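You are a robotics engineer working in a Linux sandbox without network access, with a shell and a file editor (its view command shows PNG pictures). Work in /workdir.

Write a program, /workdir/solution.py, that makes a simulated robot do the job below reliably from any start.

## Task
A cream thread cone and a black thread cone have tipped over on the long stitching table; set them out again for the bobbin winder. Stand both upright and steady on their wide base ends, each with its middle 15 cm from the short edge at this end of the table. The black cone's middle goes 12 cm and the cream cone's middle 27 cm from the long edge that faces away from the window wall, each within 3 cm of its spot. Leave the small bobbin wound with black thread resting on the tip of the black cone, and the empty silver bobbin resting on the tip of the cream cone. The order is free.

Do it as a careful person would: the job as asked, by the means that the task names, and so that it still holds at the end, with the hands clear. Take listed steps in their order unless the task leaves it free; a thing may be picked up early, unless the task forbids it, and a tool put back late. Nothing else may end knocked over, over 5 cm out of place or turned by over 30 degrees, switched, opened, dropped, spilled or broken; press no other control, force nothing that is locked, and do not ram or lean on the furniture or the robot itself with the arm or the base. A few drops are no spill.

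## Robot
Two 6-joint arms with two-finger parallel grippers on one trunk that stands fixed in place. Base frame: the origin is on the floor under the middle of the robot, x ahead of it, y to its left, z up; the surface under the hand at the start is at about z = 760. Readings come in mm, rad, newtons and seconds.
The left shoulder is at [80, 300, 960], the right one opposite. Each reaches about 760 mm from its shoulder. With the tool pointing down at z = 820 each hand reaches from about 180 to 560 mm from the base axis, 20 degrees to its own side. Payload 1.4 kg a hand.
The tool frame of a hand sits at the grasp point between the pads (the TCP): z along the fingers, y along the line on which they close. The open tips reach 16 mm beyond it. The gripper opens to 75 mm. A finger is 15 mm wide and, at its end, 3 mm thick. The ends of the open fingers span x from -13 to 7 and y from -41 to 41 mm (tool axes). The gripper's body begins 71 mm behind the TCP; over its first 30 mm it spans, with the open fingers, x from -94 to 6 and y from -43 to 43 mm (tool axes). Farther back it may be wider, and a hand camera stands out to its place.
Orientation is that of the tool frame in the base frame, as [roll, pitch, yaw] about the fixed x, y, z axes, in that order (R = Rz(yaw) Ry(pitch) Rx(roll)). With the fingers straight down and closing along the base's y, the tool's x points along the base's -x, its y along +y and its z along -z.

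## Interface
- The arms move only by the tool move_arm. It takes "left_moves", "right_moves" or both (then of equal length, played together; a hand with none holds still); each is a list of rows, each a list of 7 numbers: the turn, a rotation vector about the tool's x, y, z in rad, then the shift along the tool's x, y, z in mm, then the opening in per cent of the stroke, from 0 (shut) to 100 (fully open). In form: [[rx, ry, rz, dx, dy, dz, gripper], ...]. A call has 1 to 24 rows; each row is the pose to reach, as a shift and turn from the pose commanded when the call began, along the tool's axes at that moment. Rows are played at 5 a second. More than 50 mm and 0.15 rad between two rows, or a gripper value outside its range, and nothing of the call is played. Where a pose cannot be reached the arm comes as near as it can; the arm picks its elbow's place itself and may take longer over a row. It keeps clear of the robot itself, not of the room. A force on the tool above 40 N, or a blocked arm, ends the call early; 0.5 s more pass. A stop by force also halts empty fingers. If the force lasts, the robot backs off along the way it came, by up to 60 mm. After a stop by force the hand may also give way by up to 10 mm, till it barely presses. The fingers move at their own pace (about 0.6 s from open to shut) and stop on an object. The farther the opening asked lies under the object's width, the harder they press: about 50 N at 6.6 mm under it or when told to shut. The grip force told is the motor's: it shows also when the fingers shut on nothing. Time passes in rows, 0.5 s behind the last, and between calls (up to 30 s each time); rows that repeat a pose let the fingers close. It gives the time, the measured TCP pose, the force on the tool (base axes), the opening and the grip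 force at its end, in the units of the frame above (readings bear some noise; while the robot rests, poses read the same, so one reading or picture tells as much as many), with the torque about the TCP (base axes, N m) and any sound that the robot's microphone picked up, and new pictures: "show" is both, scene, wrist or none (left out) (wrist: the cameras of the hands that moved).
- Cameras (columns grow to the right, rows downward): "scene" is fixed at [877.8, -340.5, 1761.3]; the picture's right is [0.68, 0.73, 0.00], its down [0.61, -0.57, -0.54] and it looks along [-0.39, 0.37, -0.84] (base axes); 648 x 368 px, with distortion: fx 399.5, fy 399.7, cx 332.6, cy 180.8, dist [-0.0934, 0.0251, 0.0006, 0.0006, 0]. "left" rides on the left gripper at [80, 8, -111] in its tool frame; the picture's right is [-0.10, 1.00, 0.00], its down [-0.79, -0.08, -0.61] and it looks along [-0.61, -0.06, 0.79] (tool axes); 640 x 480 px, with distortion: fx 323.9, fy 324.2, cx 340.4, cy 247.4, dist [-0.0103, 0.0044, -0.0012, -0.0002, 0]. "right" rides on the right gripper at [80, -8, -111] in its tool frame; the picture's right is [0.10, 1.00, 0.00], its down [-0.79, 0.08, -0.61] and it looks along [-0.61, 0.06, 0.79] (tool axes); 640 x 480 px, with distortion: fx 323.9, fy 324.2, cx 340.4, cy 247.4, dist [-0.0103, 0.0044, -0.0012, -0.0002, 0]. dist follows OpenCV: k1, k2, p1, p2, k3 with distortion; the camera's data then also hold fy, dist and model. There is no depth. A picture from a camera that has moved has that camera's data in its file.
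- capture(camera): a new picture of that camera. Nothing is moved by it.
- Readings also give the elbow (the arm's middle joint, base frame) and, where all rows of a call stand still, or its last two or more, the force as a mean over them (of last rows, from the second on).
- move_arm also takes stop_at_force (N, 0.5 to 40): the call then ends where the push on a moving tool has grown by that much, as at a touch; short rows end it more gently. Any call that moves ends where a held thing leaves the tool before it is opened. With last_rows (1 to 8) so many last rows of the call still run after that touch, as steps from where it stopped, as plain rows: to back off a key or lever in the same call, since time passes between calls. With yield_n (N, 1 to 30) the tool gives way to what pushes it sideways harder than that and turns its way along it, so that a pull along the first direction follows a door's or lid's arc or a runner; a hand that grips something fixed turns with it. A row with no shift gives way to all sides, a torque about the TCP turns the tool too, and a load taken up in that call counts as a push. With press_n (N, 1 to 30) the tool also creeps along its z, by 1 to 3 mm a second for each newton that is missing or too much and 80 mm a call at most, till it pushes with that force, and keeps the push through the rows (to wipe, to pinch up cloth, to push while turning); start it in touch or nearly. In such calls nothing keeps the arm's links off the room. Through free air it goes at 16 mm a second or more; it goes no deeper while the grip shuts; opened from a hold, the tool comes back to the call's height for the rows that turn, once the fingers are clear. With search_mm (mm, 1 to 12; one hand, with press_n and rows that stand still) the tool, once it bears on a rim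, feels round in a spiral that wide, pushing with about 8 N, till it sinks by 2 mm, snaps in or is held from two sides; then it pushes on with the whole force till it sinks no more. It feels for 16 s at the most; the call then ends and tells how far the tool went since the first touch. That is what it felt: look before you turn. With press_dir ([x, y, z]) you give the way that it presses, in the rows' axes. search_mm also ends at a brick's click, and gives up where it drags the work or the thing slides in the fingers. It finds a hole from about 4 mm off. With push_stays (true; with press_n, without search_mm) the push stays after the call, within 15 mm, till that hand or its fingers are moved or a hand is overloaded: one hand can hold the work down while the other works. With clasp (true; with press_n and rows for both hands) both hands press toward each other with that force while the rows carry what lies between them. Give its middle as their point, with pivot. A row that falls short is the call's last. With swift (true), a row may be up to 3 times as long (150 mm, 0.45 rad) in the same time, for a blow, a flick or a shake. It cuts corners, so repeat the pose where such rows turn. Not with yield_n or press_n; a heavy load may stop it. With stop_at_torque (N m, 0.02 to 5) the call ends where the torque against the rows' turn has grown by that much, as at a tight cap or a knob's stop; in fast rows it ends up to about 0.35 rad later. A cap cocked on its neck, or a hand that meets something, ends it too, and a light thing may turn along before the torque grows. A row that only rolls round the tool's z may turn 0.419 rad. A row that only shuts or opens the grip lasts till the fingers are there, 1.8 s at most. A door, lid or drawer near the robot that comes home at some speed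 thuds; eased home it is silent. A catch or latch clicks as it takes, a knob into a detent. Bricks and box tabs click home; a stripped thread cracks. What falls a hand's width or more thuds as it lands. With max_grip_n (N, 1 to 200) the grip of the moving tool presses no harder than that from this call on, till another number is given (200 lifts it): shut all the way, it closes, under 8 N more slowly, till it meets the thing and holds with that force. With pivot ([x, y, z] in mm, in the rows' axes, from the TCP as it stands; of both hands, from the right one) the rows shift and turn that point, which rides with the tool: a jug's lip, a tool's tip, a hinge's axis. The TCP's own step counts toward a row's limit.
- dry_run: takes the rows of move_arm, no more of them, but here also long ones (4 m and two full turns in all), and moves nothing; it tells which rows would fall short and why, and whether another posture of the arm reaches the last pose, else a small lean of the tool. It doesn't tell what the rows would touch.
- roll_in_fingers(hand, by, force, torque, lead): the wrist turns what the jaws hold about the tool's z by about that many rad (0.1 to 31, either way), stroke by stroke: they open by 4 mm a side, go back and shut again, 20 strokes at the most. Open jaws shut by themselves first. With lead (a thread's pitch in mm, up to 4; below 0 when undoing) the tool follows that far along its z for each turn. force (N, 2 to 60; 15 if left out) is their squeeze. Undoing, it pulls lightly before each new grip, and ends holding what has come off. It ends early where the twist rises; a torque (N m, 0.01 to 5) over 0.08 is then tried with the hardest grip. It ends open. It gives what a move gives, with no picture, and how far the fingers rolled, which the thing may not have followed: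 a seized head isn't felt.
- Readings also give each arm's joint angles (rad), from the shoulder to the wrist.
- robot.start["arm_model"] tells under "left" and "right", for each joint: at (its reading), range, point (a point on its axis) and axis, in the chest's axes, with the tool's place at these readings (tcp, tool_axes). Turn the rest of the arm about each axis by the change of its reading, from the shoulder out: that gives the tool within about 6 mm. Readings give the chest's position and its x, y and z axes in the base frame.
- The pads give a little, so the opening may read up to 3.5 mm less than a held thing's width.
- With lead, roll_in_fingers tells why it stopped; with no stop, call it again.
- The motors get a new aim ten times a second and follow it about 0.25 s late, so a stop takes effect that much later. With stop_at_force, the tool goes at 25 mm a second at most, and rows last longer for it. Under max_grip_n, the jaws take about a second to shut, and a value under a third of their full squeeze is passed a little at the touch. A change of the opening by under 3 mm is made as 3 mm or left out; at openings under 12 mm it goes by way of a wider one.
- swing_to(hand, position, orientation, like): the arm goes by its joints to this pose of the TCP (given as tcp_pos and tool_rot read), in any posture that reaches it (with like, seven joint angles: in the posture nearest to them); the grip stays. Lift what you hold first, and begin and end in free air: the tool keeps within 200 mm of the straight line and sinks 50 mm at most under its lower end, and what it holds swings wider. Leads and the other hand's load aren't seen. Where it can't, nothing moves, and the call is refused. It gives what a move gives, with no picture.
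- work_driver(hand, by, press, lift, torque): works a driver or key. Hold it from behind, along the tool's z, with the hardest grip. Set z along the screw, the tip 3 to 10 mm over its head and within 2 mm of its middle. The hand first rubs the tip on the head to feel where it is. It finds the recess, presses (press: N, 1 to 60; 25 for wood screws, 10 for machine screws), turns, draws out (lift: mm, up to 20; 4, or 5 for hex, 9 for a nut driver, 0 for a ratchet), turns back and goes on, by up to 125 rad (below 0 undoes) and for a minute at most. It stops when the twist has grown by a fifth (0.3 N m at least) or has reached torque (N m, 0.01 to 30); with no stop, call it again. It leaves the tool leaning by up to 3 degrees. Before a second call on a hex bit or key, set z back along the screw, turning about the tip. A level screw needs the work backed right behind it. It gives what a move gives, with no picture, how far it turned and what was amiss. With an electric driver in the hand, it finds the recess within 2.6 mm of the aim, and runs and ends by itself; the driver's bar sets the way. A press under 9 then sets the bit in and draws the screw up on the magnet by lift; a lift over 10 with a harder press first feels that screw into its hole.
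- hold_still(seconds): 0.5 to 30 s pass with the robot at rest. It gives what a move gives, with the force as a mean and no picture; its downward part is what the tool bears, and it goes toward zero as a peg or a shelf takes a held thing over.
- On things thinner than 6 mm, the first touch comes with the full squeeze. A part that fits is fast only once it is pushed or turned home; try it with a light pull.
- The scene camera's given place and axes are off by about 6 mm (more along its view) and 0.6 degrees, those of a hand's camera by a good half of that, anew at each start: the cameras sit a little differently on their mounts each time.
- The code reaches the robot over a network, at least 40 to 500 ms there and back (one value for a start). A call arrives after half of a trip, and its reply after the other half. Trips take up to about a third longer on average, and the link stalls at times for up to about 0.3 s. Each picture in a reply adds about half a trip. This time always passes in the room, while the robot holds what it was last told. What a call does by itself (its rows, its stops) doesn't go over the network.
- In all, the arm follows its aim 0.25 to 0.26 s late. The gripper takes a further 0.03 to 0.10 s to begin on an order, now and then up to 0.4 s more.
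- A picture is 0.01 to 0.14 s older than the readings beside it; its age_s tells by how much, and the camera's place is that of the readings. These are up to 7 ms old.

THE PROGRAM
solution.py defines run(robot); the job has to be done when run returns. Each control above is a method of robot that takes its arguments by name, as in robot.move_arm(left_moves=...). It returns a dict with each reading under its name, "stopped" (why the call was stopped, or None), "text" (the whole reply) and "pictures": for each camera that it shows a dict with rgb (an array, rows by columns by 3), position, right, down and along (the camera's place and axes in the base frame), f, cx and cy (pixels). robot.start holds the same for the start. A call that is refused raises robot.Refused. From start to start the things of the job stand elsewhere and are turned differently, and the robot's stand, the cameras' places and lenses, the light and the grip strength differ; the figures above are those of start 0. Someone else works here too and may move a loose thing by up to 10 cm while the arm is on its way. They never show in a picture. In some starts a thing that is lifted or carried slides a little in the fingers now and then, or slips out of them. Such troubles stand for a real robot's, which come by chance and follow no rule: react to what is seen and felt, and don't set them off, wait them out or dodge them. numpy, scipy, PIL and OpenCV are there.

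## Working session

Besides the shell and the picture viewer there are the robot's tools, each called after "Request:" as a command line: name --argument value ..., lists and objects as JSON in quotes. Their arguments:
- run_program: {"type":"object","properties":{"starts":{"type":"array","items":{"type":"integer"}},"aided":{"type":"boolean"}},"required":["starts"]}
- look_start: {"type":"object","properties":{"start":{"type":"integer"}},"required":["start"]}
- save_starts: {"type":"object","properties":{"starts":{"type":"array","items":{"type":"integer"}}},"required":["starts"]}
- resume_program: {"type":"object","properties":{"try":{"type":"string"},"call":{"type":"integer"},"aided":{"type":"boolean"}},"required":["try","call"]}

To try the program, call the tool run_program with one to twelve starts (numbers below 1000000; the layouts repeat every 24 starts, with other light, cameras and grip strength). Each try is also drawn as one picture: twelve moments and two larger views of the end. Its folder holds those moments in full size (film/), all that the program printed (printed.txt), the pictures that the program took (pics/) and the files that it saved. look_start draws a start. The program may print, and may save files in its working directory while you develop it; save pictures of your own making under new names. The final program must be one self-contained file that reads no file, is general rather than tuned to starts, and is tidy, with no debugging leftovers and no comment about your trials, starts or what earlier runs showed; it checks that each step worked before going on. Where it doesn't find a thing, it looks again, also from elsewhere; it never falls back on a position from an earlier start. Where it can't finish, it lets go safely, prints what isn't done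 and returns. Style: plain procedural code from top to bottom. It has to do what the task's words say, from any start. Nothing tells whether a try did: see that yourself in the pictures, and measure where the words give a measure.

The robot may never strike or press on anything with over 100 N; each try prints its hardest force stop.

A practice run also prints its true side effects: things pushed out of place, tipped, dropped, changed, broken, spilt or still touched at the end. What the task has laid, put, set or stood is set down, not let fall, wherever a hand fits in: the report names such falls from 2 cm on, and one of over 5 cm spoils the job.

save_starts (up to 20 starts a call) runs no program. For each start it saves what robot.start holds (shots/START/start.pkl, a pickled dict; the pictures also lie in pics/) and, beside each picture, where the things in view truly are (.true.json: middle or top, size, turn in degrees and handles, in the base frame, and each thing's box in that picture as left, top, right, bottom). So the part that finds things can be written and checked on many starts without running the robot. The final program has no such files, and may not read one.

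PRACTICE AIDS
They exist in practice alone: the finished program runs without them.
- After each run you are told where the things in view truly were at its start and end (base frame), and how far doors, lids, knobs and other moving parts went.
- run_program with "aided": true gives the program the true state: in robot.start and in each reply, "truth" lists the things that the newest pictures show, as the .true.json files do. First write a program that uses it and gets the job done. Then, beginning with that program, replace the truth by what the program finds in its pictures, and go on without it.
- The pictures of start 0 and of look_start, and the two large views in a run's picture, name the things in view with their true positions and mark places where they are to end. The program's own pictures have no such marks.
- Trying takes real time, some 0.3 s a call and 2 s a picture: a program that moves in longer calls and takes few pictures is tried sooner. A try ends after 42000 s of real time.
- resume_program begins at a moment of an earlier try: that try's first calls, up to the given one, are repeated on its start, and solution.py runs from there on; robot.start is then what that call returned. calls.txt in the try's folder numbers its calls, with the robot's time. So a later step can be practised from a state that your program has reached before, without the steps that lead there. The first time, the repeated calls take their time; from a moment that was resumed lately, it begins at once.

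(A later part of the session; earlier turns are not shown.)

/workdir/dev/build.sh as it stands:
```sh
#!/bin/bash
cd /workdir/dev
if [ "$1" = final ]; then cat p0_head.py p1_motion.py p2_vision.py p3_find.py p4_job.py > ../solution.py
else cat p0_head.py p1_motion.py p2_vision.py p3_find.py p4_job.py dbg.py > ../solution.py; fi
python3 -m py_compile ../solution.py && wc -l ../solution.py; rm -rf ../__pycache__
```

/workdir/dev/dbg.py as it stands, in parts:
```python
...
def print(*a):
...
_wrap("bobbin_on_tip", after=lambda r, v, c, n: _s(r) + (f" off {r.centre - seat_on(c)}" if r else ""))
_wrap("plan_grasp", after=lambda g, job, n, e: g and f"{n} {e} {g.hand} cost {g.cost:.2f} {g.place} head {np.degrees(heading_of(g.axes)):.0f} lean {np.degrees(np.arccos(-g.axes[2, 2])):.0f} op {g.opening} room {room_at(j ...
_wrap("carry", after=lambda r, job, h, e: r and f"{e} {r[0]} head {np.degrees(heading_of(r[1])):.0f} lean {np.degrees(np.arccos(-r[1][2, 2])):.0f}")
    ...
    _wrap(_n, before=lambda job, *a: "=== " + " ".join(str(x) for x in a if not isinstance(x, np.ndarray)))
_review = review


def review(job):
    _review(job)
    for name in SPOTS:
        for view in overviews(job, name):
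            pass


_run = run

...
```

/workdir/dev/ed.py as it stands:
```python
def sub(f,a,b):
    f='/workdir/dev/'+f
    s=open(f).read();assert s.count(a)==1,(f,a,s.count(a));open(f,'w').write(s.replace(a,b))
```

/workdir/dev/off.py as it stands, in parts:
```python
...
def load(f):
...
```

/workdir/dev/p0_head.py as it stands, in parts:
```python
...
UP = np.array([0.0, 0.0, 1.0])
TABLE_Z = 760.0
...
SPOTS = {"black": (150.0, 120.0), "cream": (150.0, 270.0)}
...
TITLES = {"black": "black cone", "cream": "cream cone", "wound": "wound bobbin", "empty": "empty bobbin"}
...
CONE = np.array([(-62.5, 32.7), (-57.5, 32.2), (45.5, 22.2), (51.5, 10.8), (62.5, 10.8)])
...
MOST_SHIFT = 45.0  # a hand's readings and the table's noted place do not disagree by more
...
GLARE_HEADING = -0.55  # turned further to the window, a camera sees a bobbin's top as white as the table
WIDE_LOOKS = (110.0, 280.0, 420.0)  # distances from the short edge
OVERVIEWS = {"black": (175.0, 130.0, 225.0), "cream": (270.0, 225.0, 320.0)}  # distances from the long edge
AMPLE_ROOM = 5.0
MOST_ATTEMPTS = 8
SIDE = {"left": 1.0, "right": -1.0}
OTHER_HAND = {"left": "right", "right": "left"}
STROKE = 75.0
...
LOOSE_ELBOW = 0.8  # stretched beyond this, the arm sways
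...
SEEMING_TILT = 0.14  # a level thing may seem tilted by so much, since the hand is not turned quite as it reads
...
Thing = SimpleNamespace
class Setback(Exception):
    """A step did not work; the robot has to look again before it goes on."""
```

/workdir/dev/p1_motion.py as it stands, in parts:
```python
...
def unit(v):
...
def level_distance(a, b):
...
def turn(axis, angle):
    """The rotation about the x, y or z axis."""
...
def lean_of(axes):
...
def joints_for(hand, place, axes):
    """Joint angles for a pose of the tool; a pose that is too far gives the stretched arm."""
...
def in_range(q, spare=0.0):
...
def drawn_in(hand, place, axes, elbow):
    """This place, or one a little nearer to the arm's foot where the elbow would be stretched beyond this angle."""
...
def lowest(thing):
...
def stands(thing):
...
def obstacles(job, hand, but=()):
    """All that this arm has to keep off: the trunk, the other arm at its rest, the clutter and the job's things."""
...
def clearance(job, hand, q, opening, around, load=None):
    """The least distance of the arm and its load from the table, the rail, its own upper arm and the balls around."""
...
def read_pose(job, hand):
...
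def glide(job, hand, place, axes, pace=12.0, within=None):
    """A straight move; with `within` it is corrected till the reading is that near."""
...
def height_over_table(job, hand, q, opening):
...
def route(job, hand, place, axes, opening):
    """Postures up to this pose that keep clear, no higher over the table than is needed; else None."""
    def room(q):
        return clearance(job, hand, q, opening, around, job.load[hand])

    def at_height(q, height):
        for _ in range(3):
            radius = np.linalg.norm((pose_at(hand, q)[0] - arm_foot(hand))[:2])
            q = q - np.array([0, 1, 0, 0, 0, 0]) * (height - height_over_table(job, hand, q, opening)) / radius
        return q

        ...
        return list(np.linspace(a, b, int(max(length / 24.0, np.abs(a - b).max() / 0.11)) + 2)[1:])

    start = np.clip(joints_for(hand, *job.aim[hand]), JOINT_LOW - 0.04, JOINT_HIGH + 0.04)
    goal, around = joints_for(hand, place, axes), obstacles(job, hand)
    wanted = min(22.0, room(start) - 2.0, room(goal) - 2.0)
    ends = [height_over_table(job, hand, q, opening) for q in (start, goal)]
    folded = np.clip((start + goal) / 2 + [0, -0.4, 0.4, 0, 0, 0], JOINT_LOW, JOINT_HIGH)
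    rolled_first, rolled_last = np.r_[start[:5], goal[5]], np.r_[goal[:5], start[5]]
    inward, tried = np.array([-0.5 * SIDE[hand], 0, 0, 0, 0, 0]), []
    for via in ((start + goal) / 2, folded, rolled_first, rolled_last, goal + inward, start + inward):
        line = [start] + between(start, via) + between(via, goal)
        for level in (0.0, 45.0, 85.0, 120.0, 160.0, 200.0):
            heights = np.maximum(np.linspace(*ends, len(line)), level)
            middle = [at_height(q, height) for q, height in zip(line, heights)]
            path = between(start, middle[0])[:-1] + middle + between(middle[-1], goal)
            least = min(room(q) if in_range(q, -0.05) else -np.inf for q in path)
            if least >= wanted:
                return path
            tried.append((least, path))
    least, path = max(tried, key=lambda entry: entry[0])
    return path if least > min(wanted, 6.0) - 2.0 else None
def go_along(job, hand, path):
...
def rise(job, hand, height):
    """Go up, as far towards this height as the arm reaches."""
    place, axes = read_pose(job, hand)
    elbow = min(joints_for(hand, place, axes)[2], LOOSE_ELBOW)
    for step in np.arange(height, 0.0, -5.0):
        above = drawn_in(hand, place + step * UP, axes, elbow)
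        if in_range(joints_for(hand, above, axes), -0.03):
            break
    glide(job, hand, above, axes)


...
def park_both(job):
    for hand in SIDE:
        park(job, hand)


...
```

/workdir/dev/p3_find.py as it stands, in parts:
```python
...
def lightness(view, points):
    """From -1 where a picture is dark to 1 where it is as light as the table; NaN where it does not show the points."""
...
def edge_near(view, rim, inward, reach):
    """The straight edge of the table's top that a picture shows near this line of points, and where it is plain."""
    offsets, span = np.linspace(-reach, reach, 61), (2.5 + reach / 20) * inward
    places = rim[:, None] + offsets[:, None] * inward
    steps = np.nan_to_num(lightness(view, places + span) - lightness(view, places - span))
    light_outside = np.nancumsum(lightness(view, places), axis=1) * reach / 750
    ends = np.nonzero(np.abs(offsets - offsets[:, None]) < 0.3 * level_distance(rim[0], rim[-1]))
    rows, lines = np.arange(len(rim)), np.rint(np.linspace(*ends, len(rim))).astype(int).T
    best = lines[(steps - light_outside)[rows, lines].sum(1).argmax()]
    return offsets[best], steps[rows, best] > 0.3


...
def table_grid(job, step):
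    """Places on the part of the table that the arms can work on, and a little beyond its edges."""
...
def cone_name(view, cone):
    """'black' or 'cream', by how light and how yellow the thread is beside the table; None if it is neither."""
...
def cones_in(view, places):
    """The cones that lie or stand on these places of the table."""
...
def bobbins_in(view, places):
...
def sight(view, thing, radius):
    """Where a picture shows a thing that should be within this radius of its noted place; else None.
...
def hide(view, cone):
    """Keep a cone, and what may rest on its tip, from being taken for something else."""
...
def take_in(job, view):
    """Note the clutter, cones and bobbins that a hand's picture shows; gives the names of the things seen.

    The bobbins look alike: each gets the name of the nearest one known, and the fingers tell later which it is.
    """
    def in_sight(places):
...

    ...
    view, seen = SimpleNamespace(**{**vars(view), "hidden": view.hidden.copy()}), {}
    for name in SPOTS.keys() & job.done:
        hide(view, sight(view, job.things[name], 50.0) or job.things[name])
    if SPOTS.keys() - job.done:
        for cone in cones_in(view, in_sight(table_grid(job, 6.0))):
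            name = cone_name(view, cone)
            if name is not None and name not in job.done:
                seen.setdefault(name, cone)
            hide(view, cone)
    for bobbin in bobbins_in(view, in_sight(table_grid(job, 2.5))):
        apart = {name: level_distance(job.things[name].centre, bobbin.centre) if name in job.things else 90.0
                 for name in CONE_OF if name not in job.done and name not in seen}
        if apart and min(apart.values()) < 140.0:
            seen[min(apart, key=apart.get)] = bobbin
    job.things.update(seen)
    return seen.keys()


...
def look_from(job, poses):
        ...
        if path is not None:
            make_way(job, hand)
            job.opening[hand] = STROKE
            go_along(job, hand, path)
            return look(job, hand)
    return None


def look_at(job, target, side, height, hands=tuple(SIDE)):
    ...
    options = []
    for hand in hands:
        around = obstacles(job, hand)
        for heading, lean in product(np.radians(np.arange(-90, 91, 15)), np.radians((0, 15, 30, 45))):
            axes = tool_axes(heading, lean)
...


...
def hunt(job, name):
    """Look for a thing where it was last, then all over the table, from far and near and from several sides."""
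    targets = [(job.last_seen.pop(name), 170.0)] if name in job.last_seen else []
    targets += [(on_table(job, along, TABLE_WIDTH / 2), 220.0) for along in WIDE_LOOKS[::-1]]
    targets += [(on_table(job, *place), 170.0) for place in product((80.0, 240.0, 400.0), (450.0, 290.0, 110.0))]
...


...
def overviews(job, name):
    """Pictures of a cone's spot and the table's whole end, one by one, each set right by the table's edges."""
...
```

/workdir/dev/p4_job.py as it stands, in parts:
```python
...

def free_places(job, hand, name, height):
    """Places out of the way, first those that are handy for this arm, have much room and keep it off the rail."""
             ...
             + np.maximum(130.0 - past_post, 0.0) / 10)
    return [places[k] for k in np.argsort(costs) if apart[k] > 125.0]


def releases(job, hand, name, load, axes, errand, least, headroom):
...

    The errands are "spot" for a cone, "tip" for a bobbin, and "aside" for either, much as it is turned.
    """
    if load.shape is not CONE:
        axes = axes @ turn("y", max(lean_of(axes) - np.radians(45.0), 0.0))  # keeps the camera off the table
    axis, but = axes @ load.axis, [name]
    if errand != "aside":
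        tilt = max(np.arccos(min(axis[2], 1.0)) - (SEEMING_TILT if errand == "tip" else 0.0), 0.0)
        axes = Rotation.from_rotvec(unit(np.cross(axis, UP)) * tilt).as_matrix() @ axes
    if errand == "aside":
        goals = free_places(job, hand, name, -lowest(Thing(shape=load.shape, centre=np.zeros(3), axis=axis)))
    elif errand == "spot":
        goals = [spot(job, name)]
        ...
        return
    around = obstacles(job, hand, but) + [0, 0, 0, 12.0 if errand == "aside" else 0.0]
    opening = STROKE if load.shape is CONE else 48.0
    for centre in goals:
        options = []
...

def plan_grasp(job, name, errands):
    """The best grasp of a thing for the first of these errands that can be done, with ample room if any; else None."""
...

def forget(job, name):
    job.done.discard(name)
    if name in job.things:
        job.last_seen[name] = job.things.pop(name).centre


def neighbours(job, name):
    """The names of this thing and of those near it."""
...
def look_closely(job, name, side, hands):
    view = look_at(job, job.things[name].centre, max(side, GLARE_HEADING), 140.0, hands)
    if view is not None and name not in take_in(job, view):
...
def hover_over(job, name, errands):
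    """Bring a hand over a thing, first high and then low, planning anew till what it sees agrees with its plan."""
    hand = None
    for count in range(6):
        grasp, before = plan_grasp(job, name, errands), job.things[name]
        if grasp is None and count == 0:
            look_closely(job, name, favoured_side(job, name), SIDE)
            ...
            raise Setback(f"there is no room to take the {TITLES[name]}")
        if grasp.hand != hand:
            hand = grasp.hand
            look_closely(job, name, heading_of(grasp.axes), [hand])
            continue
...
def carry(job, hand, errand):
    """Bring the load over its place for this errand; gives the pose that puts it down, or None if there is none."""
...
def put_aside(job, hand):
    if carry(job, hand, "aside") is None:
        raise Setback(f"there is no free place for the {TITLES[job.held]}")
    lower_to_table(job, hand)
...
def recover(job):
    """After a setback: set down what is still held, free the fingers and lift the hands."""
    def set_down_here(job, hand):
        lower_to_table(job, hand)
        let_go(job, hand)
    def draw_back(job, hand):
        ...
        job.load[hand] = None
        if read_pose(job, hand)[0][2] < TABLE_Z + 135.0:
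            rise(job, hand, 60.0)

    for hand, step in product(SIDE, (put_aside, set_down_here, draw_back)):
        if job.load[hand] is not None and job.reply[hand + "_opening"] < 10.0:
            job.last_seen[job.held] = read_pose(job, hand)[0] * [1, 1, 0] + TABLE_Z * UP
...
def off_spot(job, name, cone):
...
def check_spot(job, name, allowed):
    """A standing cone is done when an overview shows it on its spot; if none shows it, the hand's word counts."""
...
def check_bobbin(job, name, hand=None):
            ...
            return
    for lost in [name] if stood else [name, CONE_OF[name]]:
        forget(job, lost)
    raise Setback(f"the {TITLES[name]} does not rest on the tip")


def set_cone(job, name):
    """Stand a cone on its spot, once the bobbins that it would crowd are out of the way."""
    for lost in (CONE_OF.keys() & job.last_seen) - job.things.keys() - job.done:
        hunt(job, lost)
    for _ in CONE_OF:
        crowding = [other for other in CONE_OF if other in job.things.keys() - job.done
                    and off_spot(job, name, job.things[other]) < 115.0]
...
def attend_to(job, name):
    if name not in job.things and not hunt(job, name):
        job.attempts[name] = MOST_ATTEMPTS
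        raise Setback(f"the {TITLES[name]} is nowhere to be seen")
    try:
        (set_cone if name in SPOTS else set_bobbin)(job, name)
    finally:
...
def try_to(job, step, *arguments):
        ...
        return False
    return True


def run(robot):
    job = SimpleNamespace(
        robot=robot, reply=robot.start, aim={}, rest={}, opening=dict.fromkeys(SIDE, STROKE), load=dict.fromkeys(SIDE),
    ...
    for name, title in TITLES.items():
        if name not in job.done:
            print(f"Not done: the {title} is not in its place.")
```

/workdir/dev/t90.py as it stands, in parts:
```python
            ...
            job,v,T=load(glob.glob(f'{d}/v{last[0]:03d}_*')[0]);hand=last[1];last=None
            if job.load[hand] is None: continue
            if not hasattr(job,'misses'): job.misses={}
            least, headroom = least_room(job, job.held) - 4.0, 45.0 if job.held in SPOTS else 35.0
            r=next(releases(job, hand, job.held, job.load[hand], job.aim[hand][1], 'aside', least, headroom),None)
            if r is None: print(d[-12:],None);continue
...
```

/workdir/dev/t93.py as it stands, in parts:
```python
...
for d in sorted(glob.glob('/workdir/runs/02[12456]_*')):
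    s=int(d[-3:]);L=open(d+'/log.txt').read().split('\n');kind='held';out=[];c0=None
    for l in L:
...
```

```bash
cd /workdir/runs; for f in 0[12][0-9]_*/log.txt 03*/log.txt; do grep -H -B1 -E "PRINT.*(left the tool|slipped out)" $f | sed -E 's/F \[.*//; s/\/log.txt//' | cut -c1-170; done 2>/dev/null | grep -v "^--" | tail -70
```

```text
016_start98-[157|576]       mv right 14 at [ 412.4 -124.9  890. ] defl [-0.1  0.2  0. ] 
016_start98:[157|576] PRINT Setback: the right arm stopped: stopped in row 10 (right hand): the held thing left the tool; the commanded pose is now the measured one.
016_start98-[373|1409]       mv right 1 at [ 293.  -306.   814.6] defl [-0.1  0.2 -0.1] 
016_start98:[373|1409] PRINT Setback: the right arm stopped: stopped in row 6 (right hand): the held thing left the tool; the commanded pose is now the measured one.
016_start98-[412|1547]       mv right 18 at [ 333.9 -299.   897.6] defl [ 0.   0.5 -0.1] 
016_start98:[412|1547] PRINT Setback: the right arm stopped: stopped in row 6 (right hand): the held thing left the tool; the commanded pose is now the measured one.
017_start107-[61|231]       mv left 1 at [625.6  23.9 819.1] defl [-0.1 -0.1 -0.2] 
017_start107:[61|231] PRINT Setback: the left arm stopped: stopped in row 8 (left hand): the held thing left the tool; the commanded pose is now the measured one.
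017_start107-[186|733]       mv left 1 at [617.5  33.1 818.4] defl [-0.5  0.1 -0.3] 
017_start107:[186|733] PRINT Setback: the left arm stopped: stopped in row 8 (left hand): the held thing left the tool; the commanded pose is now the measured one.
018_start120-[108|486]       mv left 14 at [414.9  31.8 895.3] defl [0.2 0.1 0.1] 
018_start120:[108|486] PRINT Setback: the left arm stopped: stopped in row 13 (left hand): the held thing left the tool; the commanded pose is now the measured one.
018_start121-[126|551]       mv right 13 at [575.2 -23.6 857.9] defl [-0.1  0.3  0.1] 
018_start121:[126|551] PRINT Setback: the right arm stopped: stopped in row 7 (right hand): the held thing left the tool; the commanded pose is now the measured one.
018_start121-[166|709]       mv right 12 at [538.5 -33.3 859. ] defl [ 0.  -0.4  0.2] 
018_start121:[166|709] PRINT Setback: the right arm stopped: stopped in row 9 (right hand): the held thing left the tool; the commanded pose is now the measured one.
018_start126-[62|269]       mv right 1 at [402.4 -90.6 807.2] defl [-0.1  0.2  0. ] 
018_start126:[62|269] PRINT Setback: the right arm stopped: stopped in row 6 (right hand): the held thing left the tool; the commanded pose is now the measured one.
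018_start126-[92|393]       mv right 13 at [ 526.6 -145.1  869.2] defl [-0.8  0.7 -0.5] 
018_start126:[92|393] PRINT Setback: the right arm stopped: stopped in row 12 (right hand): the held thing left the tool; the commanded pose is now the measured one.
020_start145-[117|238]       mv right 19 at [541.7 -15.9 840.9] defl [ 0.2 -0.3  0.1] 
020_start145:[117|238] PRINT Setback: the right arm stopped: stopped in row 12 (right hand): the held thing left the tool; the commanded pose is now the measured one.
021_start145-[66|169]       mv left 13 at [619.9 110.6 840.7] defl [ 0.   0.  -0.1] 
021_start145:[66|169] PRINT Setback: the left arm stopped: stopped in row 1 (left hand): the held thing left the tool; the commanded pose is now the measured one.
021_start172-[172|371]       mv right 10 at [386.6  35.2 899.2] defl [-0.2  0.1  0. ] 
021_start172:[172|371] PRINT Setback: the right arm stopped: stopped in row 7 (right hand): the held thing left the tool; the commanded pose is now the measured one.
021_start172-[215|457]       mv right 18 at [ 497.7 -239.3  930.4] defl [ 0.   0.  -0.1] 
021_start172:[215|457] PRINT Setback: the right arm stopped: stopped in row 5 (right hand): the held thing left the tool; the commanded pose is now the measured one.
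021_start174-[193|436]       mv left 13 at [553.1  -4.3 852.1] defl [-0.2 -0.3  0.2] 
021_start174:[193|436] PRINT Setback: the left arm stopped: stopped in row 10 (left hand): the held thing left the tool; the commanded pose is now the measured one.
021_start174-[278|620]       mv right 17 at [505.6 -19.3 849.5] defl [-0.3  0.   0.3] 
021_start174:[278|620] PRINT Setback: the right arm stopped: stopped in row 10 (right hand): the held thing left the tool; the commanded pose is now the measured one.
024_start214-[112|271]       mv right 13 at [ 547.7 -140.4  849.3] defl [-0.1  0.1  0. ] 
024_start214:[112|271] PRINT Setback: the right arm stopped: stopped in row 9 (right hand): the held thing left the tool; the commanded pose is now the measured one.
024_start214-[157|362]       mv right 13 at [ 410.1 -183.2  890. ] defl [0.  0.2 0. ] 
024_start214:[157|362] PRINT Setback: the right arm stopped: stopped in row 14 (right hand): the held thing left the tool; the commanded pose is now the measured one.
025_start216-[92|222]       mv right 1 at [616.4 -60.5 817.7] defl [0.  0.5 0.1] 
025_start216:[92|222] PRINT Setback: the right arm stopped: stopped in row 8 (right hand): the held thing left the tool; the commanded pose is now the measured one.
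025_start216-[187|433]       mv right 14 at [ 412.6 -123.4  894.6] defl [-0.5  0.6  0.3] 
025_start216:[187|433] PRINT Setback: the right arm stopped: stopped in row 10 (right hand): the held thing left the tool; the commanded pose is now the measured one.
025_start220-[134|284]       mv right 1 at [614.7 -39.2 845.1] defl [-0.8  1.3 -0.7] 
025_start220:[134|284] PRINT Setback: the right arm stopped: stopped in row 8 (right hand): the held thing left the tool; the commanded pose is now the measured one.
025_start220-[179|370]       mv right 16 at [527.9 -96.2 872.3] defl [-0.1  0.3 -0.1] 
025_start220:[179|370] PRINT Setback: the right arm stopped: stopped in row 9 (right hand): the held thing left the tool; the commanded pose is now the measured one.
025_start221-[216|482]       mv left 1 at [617.4  72.7 834.3] defl [-0.2 -0.2 -0.3] 
025_start221:[216|482] PRINT Setback: the left arm stopped: stopped in row 8 (left hand): the held thing left the tool; the commanded pose is now the measured one.
025_start225-[255|557]       mv right 1 at [ 521.9 -331.9  805.1] defl [ 0.1 -0.4 -0.7] 
025_start225:[255|557] PRINT Setback: the right arm stopped: stopped in row 6 (right hand): the held thing left the tool; the commanded pose is now the measured one.
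026_start235-[128|285]       mv right 14 at [ 416.3 -180.5  901. ] defl [0.  0.3 0.2] 
026_start235:[128|285] PRINT Setback: the right arm stopped: stopped in row 11 (right hand): the held thing left the tool; the commanded pose is now the measured one.
026_start248-[59|151]       mv left 1 at [613.8 105.1 844.7] defl [ 0.1  0.5 -0.4] 
026_start248:[59|151] PRINT Setback: the left arm stopped: stopped in row 8 (left hand): the held thing left the tool; the commanded pose is now the measured one.
032_start404-[75|151]       mv left 1 at [619.1  63.9 838. ] defl [-0.1 -0.5  0.2] 
032_start404:[75|151] PRINT Setback: the left arm stopped: stopped in row 8 (left hand): the held thing left the tool; the commanded pose is now the measured one.
032_start405-[102|213]       mv left 14 at [500.4  97.3 875.4] defl [-1.4 -0.8 -0.6] 
032_start405:[102|213] PRINT Setback: the left arm stopped: stopped in row 12 (left hand): the held thing left the tool; the commanded pose is now the measured one.
032_start405-[198|430]       mv right 29 at [523.   37.9 859.7] defl [-0.1  0.3  0. ] 
032_start405:[198|430] PRINT Setback: the right arm stopped: stopped in row 16 (right hand): the held thing left the tool; the commanded pose is now the measured one.
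033_start405-[104|198]       mv left 14 at [507.   98.9 875.5] defl [ 0.3  0.9 -0.1] 
033_start405:[104|198] PRINT Setback: the left arm stopped: stopped in row 13 (left hand): the held thing left the tool; the commanded pose is now the measured one.
```

```bash
cd /workdir/dev; mkdir -p old7 && cp p?_*.py dbg.py old7/; cat > e5.py <<'E'
from ed import sub
sub('p3_find.py',"np.nancumsum(lightness(view, places), axis=1) * reach / 750","np.nancumsum(np.maximum(lightness(view, places), 0.0), axis=1) * reach / 750")
sub('p0_head.py','''OVERVIEWS = {"black": (175.0, 130.0, 225.0), "cream": (270.0, 225.0, 320.0)}  # distances from the long edge
''','''OVERVIEWS = {"black": (175.0, 200.0, 130.0, 270.0), "cream": (270.0, 225.0, 320.0)}  # distances from the long edge
OVER_CONES = 150.0  # at this height over the table, a hand passes over cones and their bobbins wherever they stand
ROOM_ASIDE = {"aside": 125.0, "anywhere": 70.0}  # how far from all else a thing is put down for these errands
''')

# route: high once cones stand
sub('p1_motion.py','''    """Postures up to this pose that keep clear, no higher over the table than is needed; else None."""
''','''    """Postures up to this pose that keep clear; else None.

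    They keep low, so that a load would not fall far; but cones that stand are passed over, as they may get moved.
    """
''')
sub('p1_motion.py','''    inward, tried = np.array([-0.5 * SIDE[hand], 0, 0, 0, 0, 0]), []
''','''    inward, tried = np.array([-0.5 * SIDE[hand], 0, 0, 0, 0, 0]), []
    levels = [0.0, 45.0, 85.0, 120.0, OVER_CONES, 200.0]
    if job.done and job.held not in SPOTS and level_distance(job.aim[hand][0], place) > 60.0:
        levels.sort(key=lambda level: abs(level - OVER_CONES))
''')
sub('p1_motion.py',"        for level in (0.0, 45.0, 85.0, 120.0, 160.0, 200.0):\n","        for level in levels:\n")
sub('p1_motion.py','''    """Go up, as far towards this height as the arm reaches."""
    place, axes = read_pose(job, hand)
    elbow = min(joints_for(hand, place, axes)[2], LOOSE_ELBOW)
    for step in np.arange(height, 0.0, -5.0):
        above = drawn_in(hand, place + step * UP, axes, elbow)
        if in_range(joints_for(hand, above, axes), -0.03):
            break
    glide(job, hand, above, axes)
''','''    """Go up, as far towards this height as the arm reaches without touching the rail."""
    place, axes = read_pose(job, hand)
    start = joints_for(hand, place, axes)
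    least = min(clearance(job, hand, start, STROKE, []), 0.0) - 15.0
    for step in np.arange(height, 0.0, -5.0):
        above = drawn_in(hand, place + step * UP, axes, min(start[2], LOOSE_ELBOW))
        q = joints_for(hand, above, axes)
        if in_range(q, -0.03) and clearance(job, hand, q, STROKE, []) > least:
            return glide(job, hand, above, axes)


def rise_over_cones(job, hand):
    q = joints_for(hand, *read_pose(job, hand))
    rise(job, hand, OVER_CONES - height_over_table(job, hand, q, job.opening[hand]))
''')

# take_in notices moved cones
sub('p3_find.py','''    for name in SPOTS.keys() & job.done:
        hide(view, sight(view, job.things[name], 50.0) or job.things[name])
    if SPOTS.keys() - job.done:
        for cone in cones_in(view, in_sight(table_grid(job, 6.0))):
            name = cone_name(view, cone)
            if name is not None and name not in job.done:
                seen.setdefault(name, cone)
            hide(view, cone)
    for bobbin in bobbins_in(view, in_sight(table_grid(job, 2.5))):
        apart = {name: level_distance(job.things[name].centre, bobbin.centre) if name in job.things else 90.0
                 for name in CONE_OF if name not in job.done and name not in seen}
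        if apart and min(apart.values()) < 140.0:
            seen[min(apart, key=apart.get)] = bobbin
    job.things.update(seen)
    return seen.keys()
''','''    settled = {name: job.things[name] for name in SPOTS if name in job.done}
    for name, noted in settled.items():
        cone = sight(view, noted, 35.0)
        if cone is not None and cone_name(view, cone) in (name, None):
            seen[name] = cone
            hide(view, cone)
    if SPOTS.keys() - seen.keys():
        for cone in cones_in(view, in_sight(table_grid(job, 6.0))):
            name = cone_name(view, cone)
            if name is not None and level_distance(cone.centre, settled.get(name, cone).centre) < 160.0:
                seen.setdefault(name, cone)
            hide(view, cone)
    for name in settled.keys() - seen.keys():
        hide(view, settled[name])
    for bobbin in bobbins_in(view, in_sight(table_grid(job, 2.5))):
        apart = {name: level_distance(job.things[name].centre, bobbin.centre) if name in job.things else 90.0
                 for name in CONE_OF if name not in (*job.done, *seen, job.held)}
        if apart and min(apart.values()) < 140.0:
            seen[min(apart, key=apart.get)] = bobbin
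    job.things.update(seen)
    for name, noted in settled.items():
        if level_distance(job.things[name].centre, noted.centre) > MOST_SHIFT or not stands(job.things[name]):
            job.done.discard(name)
    if settled.keys() - job.done:
        raise Setback("a cone that stood on its spot has been moved")
    return seen.keys()
''')
sub('p3_find.py','''            job.opening[hand] = STROKE
            go_along(job, hand, path)
''','''            if job.load[hand] is None:
                job.opening[hand] = STROKE
            go_along(job, hand, path)
''')
sub('p3_find.py','''    for hand in hands:
        around = obstacles(job, hand)
        for heading, lean in product(np.radians(np.arange(-90''','''    for hand in (hand for hand in hands if job.load[OTHER_HAND[hand]] is None):
        around = obstacles(job, hand)
        for heading, lean in product(np.radians(np.arange(-90''')
sub('p3_find.py','''    """Look for a thing where it was last, then all over the table, from far and near and from several sides."""
    targets = [(job.last_seen.pop(name), 170.0)] if name in job.last_seen else []
''','''    """Look for a thing round where it was last, then all over the table, from far and near and from several sides."""
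    shifts = (0.0, -90.0) if name in job.last_seen else ()
    targets = [(job.last_seen[name] + shift * job.table_axes[0], 170.0) for shift in shifts]
''')
sub('p3_find.py','''            return True
    return False


def views_of''','''            return
    job.last_seen.pop(name, None)
    job.attempts[name] = MOST_ATTEMPTS
    raise Setback(f"the {TITLES[name]} is nowhere to be seen")


def hunt_lost(job, names):
    """Look for those of these things that are not where they were, so that the arms can keep off them."""
    for name in names:
        if name in job.last_seen and name not in (*job.things, *job.done, job.held):
            hunt(job, name)


def views_of''')

# releases
sub('p4_job.py','''def free_places(job, hand, name, height):''','''def free_places(job, hand, name, height, least):''')
sub('p4_job.py','''if apart[k] > 125.0]''','''if apart[k] > least]''')
sub('p4_job.py','''    The errands are "spot" for a cone, "tip" for a bobbin, and "aside" for either, much as it is turned.
    """
    if load.shape is not CONE:
        axes = axes @ turn("y", max(lean_of(axes) - np.radians(45.0), 0.0))  # keeps the camera off the table
    axis, but = axes @ load.axis, [name]
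    if errand != "aside":
        tilt = max(np.arccos(min(axis[2], 1.0)) - (SEEMING_TILT if errand == "tip" else 0.0), 0.0)
        axes = Rotation.from_rotvec(unit(np.cross(axis, UP)) * tilt).as_matrix() @ axes
    if errand == "aside":
        goals = free_places(job, hand, name, -lowest(Thing(shape=load.shape, centre=np.zeros(3), axis=axis)))
''','''    The errands are "spot" for a cone, "tip" for a bobbin, and "aside" or "anywhere" for either; there a cone may lie.
    """
    is_cone, axis, but = load.shape is CONE, axes @ load.axis, [name]
    if errand == "spot" or not is_cone:
        tilt = max(np.arccos(min(axis[2], 1.0)) - (0.0 if is_cone else SEEMING_TILT), 0.0)
        axes = Rotation.from_rotvec(unit(np.cross(axis, UP)) * tilt).as_matrix() @ axes
    if not is_cone:
        axes = axes @ turn("y", max(lean_of(axes) - np.radians(45.0), 0.0))  # keeps the camera off the table
    if errand in ROOM_ASIDE:
        height = -lowest(Thing(shape=load.shape, centre=np.zeros(3), axis=axes @ load.axis))
        goals = free_places(job, hand, name, height, ROOM_ASIDE[errand])
''')
sub('p4_job.py','''12.0 if errand == "aside" else 0.0]
    opening = STROKE if load.shape is CONE else 48.0
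''','''12.0 if errand in ROOM_ASIDE else 0.0]
    opening = STROKE if is_cone else 48.0
''')
sub('p4_job.py','''def plan_grasp(job, name, errands):''','''def plan_grasp(job, name, errands, hands):''')
sub('p4_job.py','''    for hand in SIDE:
        around = obstacles(job, hand, [name])
''','''    for hand in hands:
        around = obstacles(job, hand, [name])
''')
sub('p4_job.py',"max(side, GLARE_HEADING), 140.0, hands)","max(side, GLARE_HEADING), OVER_CONES + 15.0, hands)")
sub('p4_job.py','''    hand = None
    for count in range(6):
        grasp, before = plan_grasp(job, name, errands), job.things[name]
''','''    hand, hands = None, list(SIDE)
    for count in range(6):
        grasp, before = plan_grasp(job, name, errands, hands), job.things[name]
''')
sub('p4_job.py','''        if grasp.hand != hand:
            hand = grasp.hand
''','''        if grasp.hand != hand:  # the hands see things in slightly other places, so they change places only once
            hand, hands = grasp.hand, hands if hand is None else [grasp.hand]
''')
sub('p4_job.py','''    if carry(job, hand, "aside") is None:
''','''    if not any(carry(job, hand, errand) for errand in ROOM_ASIDE):
''')
sub('p4_job.py','''    def set_down_here(job, hand):
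''','''    def put_down(job, hand):
        if job.held not in SPOTS:
            rise_over_cones(job, hand)
            hunt_lost(job, SPOTS)
        put_aside(job, hand)

    def set_down_here(job, hand):
''')
sub('p4_job.py','''        if read_pose(job, hand)[0][2] < TABLE_Z + 135.0:
            rise(job, hand, 60.0)

    for hand, step in product(SIDE, (put_aside, set_down_here, draw_back)):
''','''        rise_over_cones(job, hand)

    for hand, step in product(SIDE, (put_down, put_down, set_down_here, draw_back)):
''')
sub('p4_job.py','''    for lost in [name] if stood else [name, CONE_OF[name]]:
        forget(job, lost)
    raise Setback(f"the {TITLES[name]} does not rest on the tip")
''','''    forget(job, name)
    if stood:
        raise Setback(f"the {TITLES[name]} does not rest on the tip")
    job.done.add(name)  # it may have gone along; it is looked for when the cone is back on its spot
    forget(job, CONE_OF[name])
    raise Setback(f"the {TITLES[CONE_OF[name]]} is not where it was")
''')
sub('p4_job.py','''    for lost in (CONE_OF.keys() & job.last_seen) - job.things.keys() - job.done:
        hunt(job, lost)
    for _ in CONE_OF:
''','''    if stands(job.things[name]) and off_spot(job, name, job.things[name]) < 30.0 and name not in job.misplaced:
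        return check_spot(job, name, 17.0)
    for _ in CONE_OF:
''')
sub('p4_job.py','''    if name not in job.things and not hunt(job, name):
        job.attempts[name] = MOST_ATTEMPTS
        raise Setback(f"the {TITLES[name]} is nowhere to be seen")
    try:
''','''    hunt_lost(job, TITLES)
    if name not in job.things:
        hunt(job, name)
    try:
''')
sub('p4_job.py','''        if name not in job.done:
            print(f"Not done''','''        if not {name, CONE_OF.get(name, name)} <= job.done:
            print(f"Not done''')
sub('dbg.py',"lambda g, job, n, e: g and","lambda g, job, n, e, hs: g and")
sub('dbg.py','''_review = review


def review(job):
    _review(job)
    for name in SPOTS:
        for view in overviews(job, name):
            pass


''','')
E
python3 e5.py && ./build.sh && awk 'length>120' p?_*.py
```

```text
1807 ../solution.py
```

```bash
cd /workdir/dev; cat > e6.py <<'E'
from ed import sub
sub('p3_find.py','''            return
    job.last_seen.pop(name, None)
    job.attempts[name] = MOST_ATTEMPTS
    raise Setback(f"the {TITLES[name]} is nowhere to be seen")
''','''            return True
    job.last_seen.pop(name, None)
    return False
''')
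sub('p4_job.py','''    if name not in job.things:
        hunt(job, name)
    try:
''','''    if name not in job.things and not hunt(job, name):
        job.attempts[name] = MOST_ATTEMPTS
        raise Setback(f"the {TITLES[name]} is nowhere to be seen")
    try:
''')
sub('p4_job.py',"off_spot(job, name, job.things[name]) < 30.0 and name not in job.misplaced","off_spot(job, name, job.things[name]) < 70.0 and name not in job.misplaced")
E
python3 e6.py && ./build.sh && awk 'length>120' p?_*.py
export OMP_NUM_THREADS=1 OPENBLAS_NUM_THREADS=1
cat > t121.py <<'E'
from off import *
import off
for f in sorted(glob.glob('/workdir/runs/03[23]_*/v*_look_closely*')+glob.glob('/workdir/runs/03[23]_*/v*_hunt*'))[int(sys.argv[1])::2]:
    job,v,T=load(f)
    S=[n for n in SPOTS if n in job.done]
    if not S or ('start431' in f and int(f.split('/v')[-1][:3])>45): continue
    old={n:job.things[n] for n in S};t=time.time()
    try: r=list(take_in(job,v))
    except Setback as e: r='MOVED'
    out=[]
    for n in S:
        c=[np.array(t_['centre'],float) for t_ in T if 'cone' in t_['name']]
        tr=min(c,key=lambda c:level_distance(c,old[n].centre)) if c else None
        new=job.things[n]
        out.append(f"{n} "+('unseen' if new is old[n] else f"{new.score:.2f} d {new.centre-old[n].centre} err {None if tr is None else new.centre-tr}")+(f" trueoff {level_distance(tr,old[n].centre):.0f}" if tr is not None else ''))
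    print(f[14:31],r,'%.1f'%(time.time()-t),*out,flush=True)
E
(python3 t121.py 0 > o1.txt &  python3 t121.py 1 > o2.txt; wait); sort o1.txt o2.txt | cut -c1-220
```

```text
1807 ../solution.py
032_start317/v022 ['cream'] 3.7 black unseen trueoff 1
032_start317/v031 ['cream', 'wound'] 4.6 black unseen trueoff 1 cream 0.40 d [ 4.3  1.9 -5.5] err [ 0.4 -3.5  0.8] trueoff 7
032_start317/v044 ['empty'] 3.5 black unseen trueoff 19 cream unseen trueoff 7
032_start317/v050 ['empty'] 4.5 black unseen trueoff 19 cream unseen trueoff 7
032_start401/v020 ['cream', 'empty'] 4.2 black unseen trueoff 6
032_start401/v027 ['cream'] 2.6 black unseen trueoff 6
032_start401/v036 ['cream', 'wound'] 3.6 black unseen trueoff 6 cream 0.48 d [ 9.   5.  -0.8] err [9.9 3.  4. ] trueoff 2
032_start401/v047 ['empty'] 3.7 black unseen trueoff 17 cream unseen trueoff 2
032_start403/v013 ['cream', 'wound'] 3.4 black unseen trueoff 11
032_start403/v022 ['cream', 'wound'] 4.1 black unseen trueoff 11
032_start403/v030 ['wound'] 3.0 black unseen trueoff 11 cream unseen trueoff 14
032_start403/v037 ['empty'] 3.1 black unseen trueoff 11 cream unseen trueoff 14
032_start403/v048 ['cream', 'wound'] 3.1 black unseen trueoff 11 cream 0.70 d [ -4.2 -15.   -3.7] err [ 3.8 -1.   7.8] trueoff 16
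032_start403/v050 ['cream', 'wound'] 3.5 black unseen trueoff 11 cream 0.56 d [ -2.2 -15.1  -2.6] err [ 5.8 -1.1  9. ] trueoff 16
032_start403/v051 ['cream', 'wound'] 3.4 black unseen trueoff 11 cream 0.55 d [-11.4   0.4   1.8] err [-3.3 14.4 13.4] trueoff 16
032_start404/v019 ['black'] 3.3 cream unseen trueoff 1
032_start404/v028 ['wound'] 3.6 black unseen trueoff 7 cream unseen trueoff 1
032_start404/v040 ['black', 'wound'] 3.0 black 0.61 d [12.  -8.9 -3.5] err [  5.1 -10.6  -3.6] trueoff 7 cream unseen trueoff 10
032_start405/v025 ['black'] 4.0 cream unseen trueoff 7
032_start405/v026 ['black'] 3.2 cream unseen trueoff 61
032_start405/v031 ['black', 'wound'] 3.9 cream unseen trueoff 61
032_start405/v032 ['black'] 3.8 cream unseen trueoff 61
032_start405/v041 ['wound'] 3.1 black unseen trueoff 10 cream unseen trueoff 61
032_start405/v051 [] 2.7 black unseen trueoff 7 cream unseen trueoff 61
032_start405/v057 ['black', 'cream'] 3.6 black 0.39 d [ 2.6 11.9 -9.4] err [ 6.6  1.6 -1.1] trueoff 11
032_start406/v022 ['cream'] 3.8 black unseen trueoff 4
032_start406/v033 ['wound'] 4.6 black unseen trueoff 4 cream unseen trueoff 1
032_start406/v043 ['cream', 'empty'] 2.8 black unseen trueoff 10 cream 0.63 d [-5.5 -3.1 -3.4] err [-5.9 -1.9  5.8] trueoff 1
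032_start407/v015 ['cream'] 3.6 black unseen trueoff 7
032_start407/v024 ['black', 'cream', 'wound', 'empty'] 3.8 black 0.37 d [21.8 23.9 11. ] err [15.3 22.6 11. ] trueoff 7
032_start407/v032 ['wound', 'empty'] 4.0 black unseen trueoff 7 cream unseen trueoff 12
032_start407/v044 ['black', 'empty'] 4.0 black 0.40 d [ 4.4 13.2  2.2] err [6.5 7.9 6.9] trueoff 6 cream unseen trueoff 12
032_start410/v029 ['black'] 3.0 cream unseen trueoff 3
032_start410/v037 ['wound'] 3.2 black unseen trueoff 22 cream unseen trueoff 3
032_start410/v049 [] 3.2 black unseen trueoff 25 cream unseen trueoff 3
032_start410/v050 ['cream'] 4.1 black unseen trueoff 25 cream 0.49 d [14.8 15.   5.6] err [12.8 12.4  2.2] trueoff 3
032_start410/v051 ['black', 'cream'] 0.9 black 0.48 d [11.7 -6.2  8.3] err [13.9 18.5 17.4] trueoff 25 cream 0.60 d [ 9.  17.1 20.8] err [ 7.  14.6 17.4] trueoff 3
032_start410/v052 ['black', 'cream', 'empty'] 1.1 black 0.36 d [ 30.1  -9.3 -11.4] err [32.3 15.4 -2.3] trueoff 25 cream 0.49 d [14.4  0.2 18.9] err [12.4 -2.4 15.5] trueoff 3
032_start412/v013 ['cream', 'wound', 'empty'] 2.7 black unseen trueoff 89
032_start412/v022 ['wound', 'empty'] 3.2 black unseen trueoff 89 cream unseen trueoff 6
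032_start412/v034 ['wound'] 3.0 black unseen trueoff 89 cream unseen trueoff 11
032_start412/v044 ['cream', 'black', 'wound'] 4.3 cream 0.40 d [  2.9 -18.6  -8. ] err [ 5.5 -7.7  7. ] trueoff 11
032_start412/v045 ['cream', 'black', 'wound'] 3.4 cream 0.49 d [-4.2  2.3 18.1] err [-1.5 13.2 33.2] trueoff 11
032_start412/v054 ['wound'] 3.5 black unseen trueoff 17 cream unseen trueoff 13
032_start415/v022 ['cream'] 3.6 black unseen trueoff 1
032_start415/v031 ['cream', 'wound', 'empty'] 3.8 black unseen trueoff 1 cream 0.65 d [-4.8 -0.7 -2.3] err [-3.4  0.7  5.8] trueoff 2
032_start415/v042 ['cream', 'empty'] 3.5 black unseen trueoff 3 cream 0.67 d [-1.8 -2.5 -4.7] err [-0.4 -1.1  3.4] trueoff 2
033_start394/v015 ['cream', 'wound'] 2.7 black unseen trueoff 3
033_start394/v024 ['wound', 'empty'] 4.0 black unseen trueoff 3 cream unseen trueoff 0
033_start394/v036 ['wound'] 3.1 black unseen trueoff 3 cream unseen trueoff 13
033_start405/v025 [] 3.8 cream unseen trueoff 8
033_start405/v026 [] 3.2 cream unseen trueoff 8
033_start405/v027 ['cream', 'black', 'wound'] 4.2 cream 0.49 d [  9.3 -10.9   2.3] err [ 1.8 -9.7  1.2] trueoff 8
033_start405/v028 ['black'] 3.2 cream unseen trueoff 8
033_start405/v039 ['wound'] 3.9 black unseen trueoff 4 cream unseen trueoff 8
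033_start405/v050 ['empty'] 3.1 black unseen trueoff 8 cream unseen trueoff 8
033_start407/v013 ['cream'] 3.6 black unseen trueoff 11
033_start407/v022 ['black', 'wound', 'empty'] 3.9 black 0.38 d [20.7  0.7 -1.8] err [10.1 -3.2 -0.3] trueoff 11 cream unseen trueoff 5
033_start407/v033 ['empty'] 3.3 black unseen trueoff 5 cream unseen trueoff 5
033_start410/v037 ['black', 'cream'] 3.1 black 0.57 d [  4.6 -20.7  14.7] err [ 5.8  1.4 23.1] trueoff 22
033_start410/v045 ['wound'] 3.7 black unseen trueoff 22 cream unseen trueoff 15
033_start410/v057 [] 3.3 black unseen trueoff 24 cream unseen trueoff 15
033_start410/v058 ['black'] 4.4 black 0.36 d [ 15.  -10.9  -5. ] err [16.5 12.9  4.2] trueoff 24 cream unseen trueoff 15
033_start410/v059 ['black', 'cream'] 1.3 black 0.51 d [13.  -6.1  8.4] err [14.6 17.6 17.6] trueoff 24 cream 0.49 d [ 1.2  0.6 11.8] err [ 7.5 13.8 17.9] trueoff 15
033_start410/v060 ['cream', 'empty'] 4.1 black unseen trueoff 24 cream 0.50 d [  5.6 -17.4   9.1] err [12.  -4.2 15.2] trueoff 15
033_start410/v061 ['cream', 'empty'] 3.4 black unseen trueoff 24 cream 0.43 d [  2.3 -16.6   0.8] err [ 8.7 -3.4  7. ] trueoff 15
033_start412/v024 ['black'] 3.5 cream unseen trueoff 5
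033_start412/v033 ['cream', 'black'] 2.7 cream 0.68 d [-2.  20.9  4.8] err [-6.6 22.6  3.3] trueoff 5
033_start412/v042 ['wound', 'empty'] 3.4 black unseen trueoff 18 cream unseen trueoff 5
033_start412/v054 ['wound'] 3.2 black unseen trueoff 18 cream unseen trueoff 11
033_start418/v013 ['cream', 'wound'] 3.3 black unseen trueoff 47
033_start418/v022 ['wound', 'empty'] 4.0 black unseen trueoff 47 cream unseen trueoff 3
033_start418/v035 ['wound'] 3.2 black unseen trueoff 47 cream unseen trueoff 14
033_start418/v043 ['cream', 'black', 'wound'] 4.9 cream 0.57 d [ 12.2 -13.9 -15. ] err [ 8.1 -0.9 -7.5] trueoff 14
033_start418/v044 ['black', 'wound'] 4.5 cream unseen trueoff 14
033_start418/v051 ['black'] 3.7 cream unseen trueoff 14
033_start418/v060 ['black', 'wound'] 4.4 black 0.56 d [ 1.7 -2.1 -2.4] err [-0.3 -0.   0.7] trueoff 3 cream unseen trueoff 14
033_start429/v022 ['cream'] 3.4 black unseen trueoff 56
033_start429/v031 ['cream', 'wound'] 5.0 black unseen trueoff 56 cream 0.51 d [ -4.5 -16.5 -19.2] err [ 0.2 -8.5 -2.6] trueoff 9
033_start429/v039 ['cream', 'black', 'wound'] 4.6 cream 0.62 d [ -0.4 -18.5  -6.7] err None
033_start429/v040 ['black'] 4.0 cream unseen
033_start429/v051 [] 3.1 black unseen cream unseen
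033_start429/v064 ['black', 'wound'] 4.1 black 0.58 d [ 0.9  5.  -5.2] err None cream unseen
033_start431/v015 ['cream'] 3.9 black unseen trueoff 7
033_start431/v024 ['black', 'wound', 'empty'] 4.0 black 0.39 d [13.4 -1.7  0.5] err [ 6.4 -1.5  2.6] trueoff 7 cream unseen trueoff 4
033_start431/v034 MOVED 3.9 black unseen trueoff 5 cream 0.53 d [93.1  3.4 -0.4] err [-0.9 15.   5.9] trueoff 95
033_start431/v042 ['black', 'cream', 'empty'] 4.0 black 0.45 d [ 7.5 26.6  3.2] err [ 8.9 22.1  9.1] trueoff 5
033_start431/v043 ['black', 'cream'] 3.8 black 0.55 d [-6.3 -0.4 -1.7] err [-4.9 -4.8  4.2] trueoff 5
033_start431/v044 ['black', 'cream', 'empty'] 3.4 black 0.49 d [ 0.2 17.1  0.5] err [ 1.6 12.7  6.4] trueoff 5
033_start431/v045 ['black', 'cream'] 3.6 black 0.56 d [-6.1 -0.2 -1.9] err [-4.7 -4.6  4. ] trueoff 5
```

Request:
run_program --starts '[431,429,418,412,405,410]' --aided true

```text
start 431: the program ran to its end; ended at 314 s after 217 calls; force stops 0; side effects: none; picture: runs/034_start431/film.png
truly, at the start (base frame, mm): thread cone middle [583.0, 0.0, 787.0], turned -90.0 degrees; thread cone middle [584.0, 115.0, 787.0], turned -90.0 degrees; empty bobbin middle [502.0, -23.0, 766.0], turned 174.0 degrees; bobbin middle [268.0, 154.0, 765.0], turned 30.0 degrees; thread cone middle [757.0, -240.0, 822.0], turned 29.0 degrees
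truly, at the end (base frame, mm): thread cone middle [350.0, -64.0, 822.0], turned -27.0 degrees; thread cone middle [353.0, 85.0, 822.0], turned -15.0 degrees; empty bobbin middle [352.0, -63.0, 891.0], turned -177.0 degrees; bobbin middle [352.0, 85.0, 890.0], turned -27.0 degrees

start 429: the program ran to its end; ended at 418 s after 246 calls; force stops 1, the hardest at 40 N; side effects: none; picture: runs/034_start429/film.png
truly, at the start (base frame, mm): thread cone middle [633.0, 0.0, 787.0], turned -90.0 degrees; thread cone middle [634.0, 115.0, 787.0], turned -90.0 degrees; empty bobbin middle [366.0, -282.0, 766.0], turned -51.0 degrees; bobbin middle [312.0, 62.0, 765.0], turned -111.0 degrees; thread cone middle [685.0, -240.0, 822.0], turned 29.0 degrees; thread cone middle [765.0, -240.0, 822.0], turned 12.0 degrees
truly, at the end (base frame, mm): thread cone middle [397.0, -84.0, 822.0], turned 74.0 degrees; thread cone middle [401.0, 79.0, 822.0], turned -16.0 degrees; empty bobbin middle [400.0, -84.0, 891.0], turned -28.0 degrees; bobbin middle [403.0, 79.0, 890.0], turned -150.0 degrees
Setback: the right arm stopped: stopped in row 10 (right hand): the force on the tool passed its limit at 40 N (the readings are from after the stop); the commanded pose is now the measured one.

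start 418: the program ran to its end; ended at 288 s after 201 calls; force stops 0; side effects: none; picture: runs/034_start418/film.png
truly, at the start (base frame, mm): thread cone middle [683.0, 0.0, 787.0], turned -90.0 degrees; thread cone middle [684.0, 115.0, 787.0], turned -90.0 degrees; empty bobbin middle [623.0, -82.0, 766.0], turned -25.0 degrees; bobbin middle [514.0, 167.0, 765.0], turned 100.0 degrees
truly, at the end (base frame, mm): thread cone middle [454.0, -56.0, 822.0], turned -112.0 degrees; thread cone middle [450.0, 75.0, 822.0], turned -9.0 degrees; empty bobbin middle [455.0, -56.0, 891.0], turned -49.0 degrees; bobbin middle [453.0, 75.0, 890.0], turned 74.0 degrees

start 412: the program ran to its end; ended at 445 s after 315 calls; force stops 0; side effects: none; picture: runs/034_start412/film.png
truly, at the start (base frame, mm): thread cone middle [633.0, -50.0, 787.0], turned -90.0 degrees; thread cone middle [634.0, 65.0, 787.0], turned -90.0 degrees; empty bobbin middle [629.0, -115.0, 766.0], turned -167.0 degrees; bobbin middle [607.0, 28.0, 765.0], turned -9.0 degrees
truly, at the end (base frame, mm): thread cone middle [402.0, -119.0, 822.0], turned -133.0 degrees; thread cone middle [402.0, 35.0, 822.0], turned -14.0 degrees; empty bobbin middle [403.0, -122.0, 891.0], turned -177.0 degrees; bobbin middle [407.0, 37.0, 890.0], turned -11.0 degrees
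Setback: the left arm stopped: stopped in row 8 (left hand): the held thing left the tool; the commanded pose is now the measured one.
Setback: the right arm stopped: stopped in row 7 (right hand): the held thing left the tool; the commanded pose is now the measured one.
Setback: the left arm stopped: stopped in row 10 (left hand): the held thing left the tool; the commanded pose is now the measured one.

start 405: the program ran to its end; ended at 330 s after 254 calls; force stops 0; side effects: none; picture: runs/034_start405/film.png
truly, at the start (base frame, mm): thread cone middle [633.0, 0.0, 787.0], turned -90.0 degrees; thread cone middle [634.0, 115.0, 787.0], turned -90.0 degrees; empty bobbin middle [366.0, -282.0, 766.0], turned -51.0 degrees; bobbin middle [312.0, 62.0, 765.0], turned -111.0 degrees; thread cone middle [685.0, -240.0, 822.0], turned 29.0 degrees; thread cone middle [765.0, -240.0, 822.0], turned 12.0 degrees
truly, at the end (base frame, mm): thread cone middle [396.0, -80.0, 822.0], turned -128.0 degrees; thread cone middle [402.0, 75.0, 822.0], turned -16.0 degrees; empty bobbin middle [394.0, -82.0, 891.0], turned 40.0 degrees; bobbin middle [403.0, 75.0, 890.0], turned -161.0 degrees

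start 410: the program ran to its end; ended at 462 s after 290 calls; force stops 0; side effects: none; picture: runs/034_start410/film.png
truly, at the start (base frame, mm): thread cone middle [633.0, -50.0, 787.0], turned -90.0 degrees; thread cone middle [634.0, 65.0, 787.0], turned -90.0 degrees; empty bobbin middle [290.0, -307.0, 766.0], turned -96.0 degrees; bobbin middle [330.0, -45.0, 765.0], turned -3.0 degrees; thread cone middle [657.0, -290.0, 822.0], turned 29.0 degrees; thread cone middle [737.0, -290.0, 822.0], turned 12.0 degrees
truly, at the end (base frame, mm): thread cone middle [389.0, -123.0, 822.0], turned -177.0 degrees; thread cone middle [399.0, 32.0, 822.0], turned -18.0 degrees; empty bobbin middle [390.0, -123.0, 891.0], turned -169.0 degrees; bobbin middle [400.0, 34.0, 890.0], turned -70.0 degrees; thread cone middle [657.0, -290.0, 822.0], turned 29.0 degrees
Setback: the wound bobbin is not where it was.
Setback: the cream cone stands 20 mm off its spot.
```

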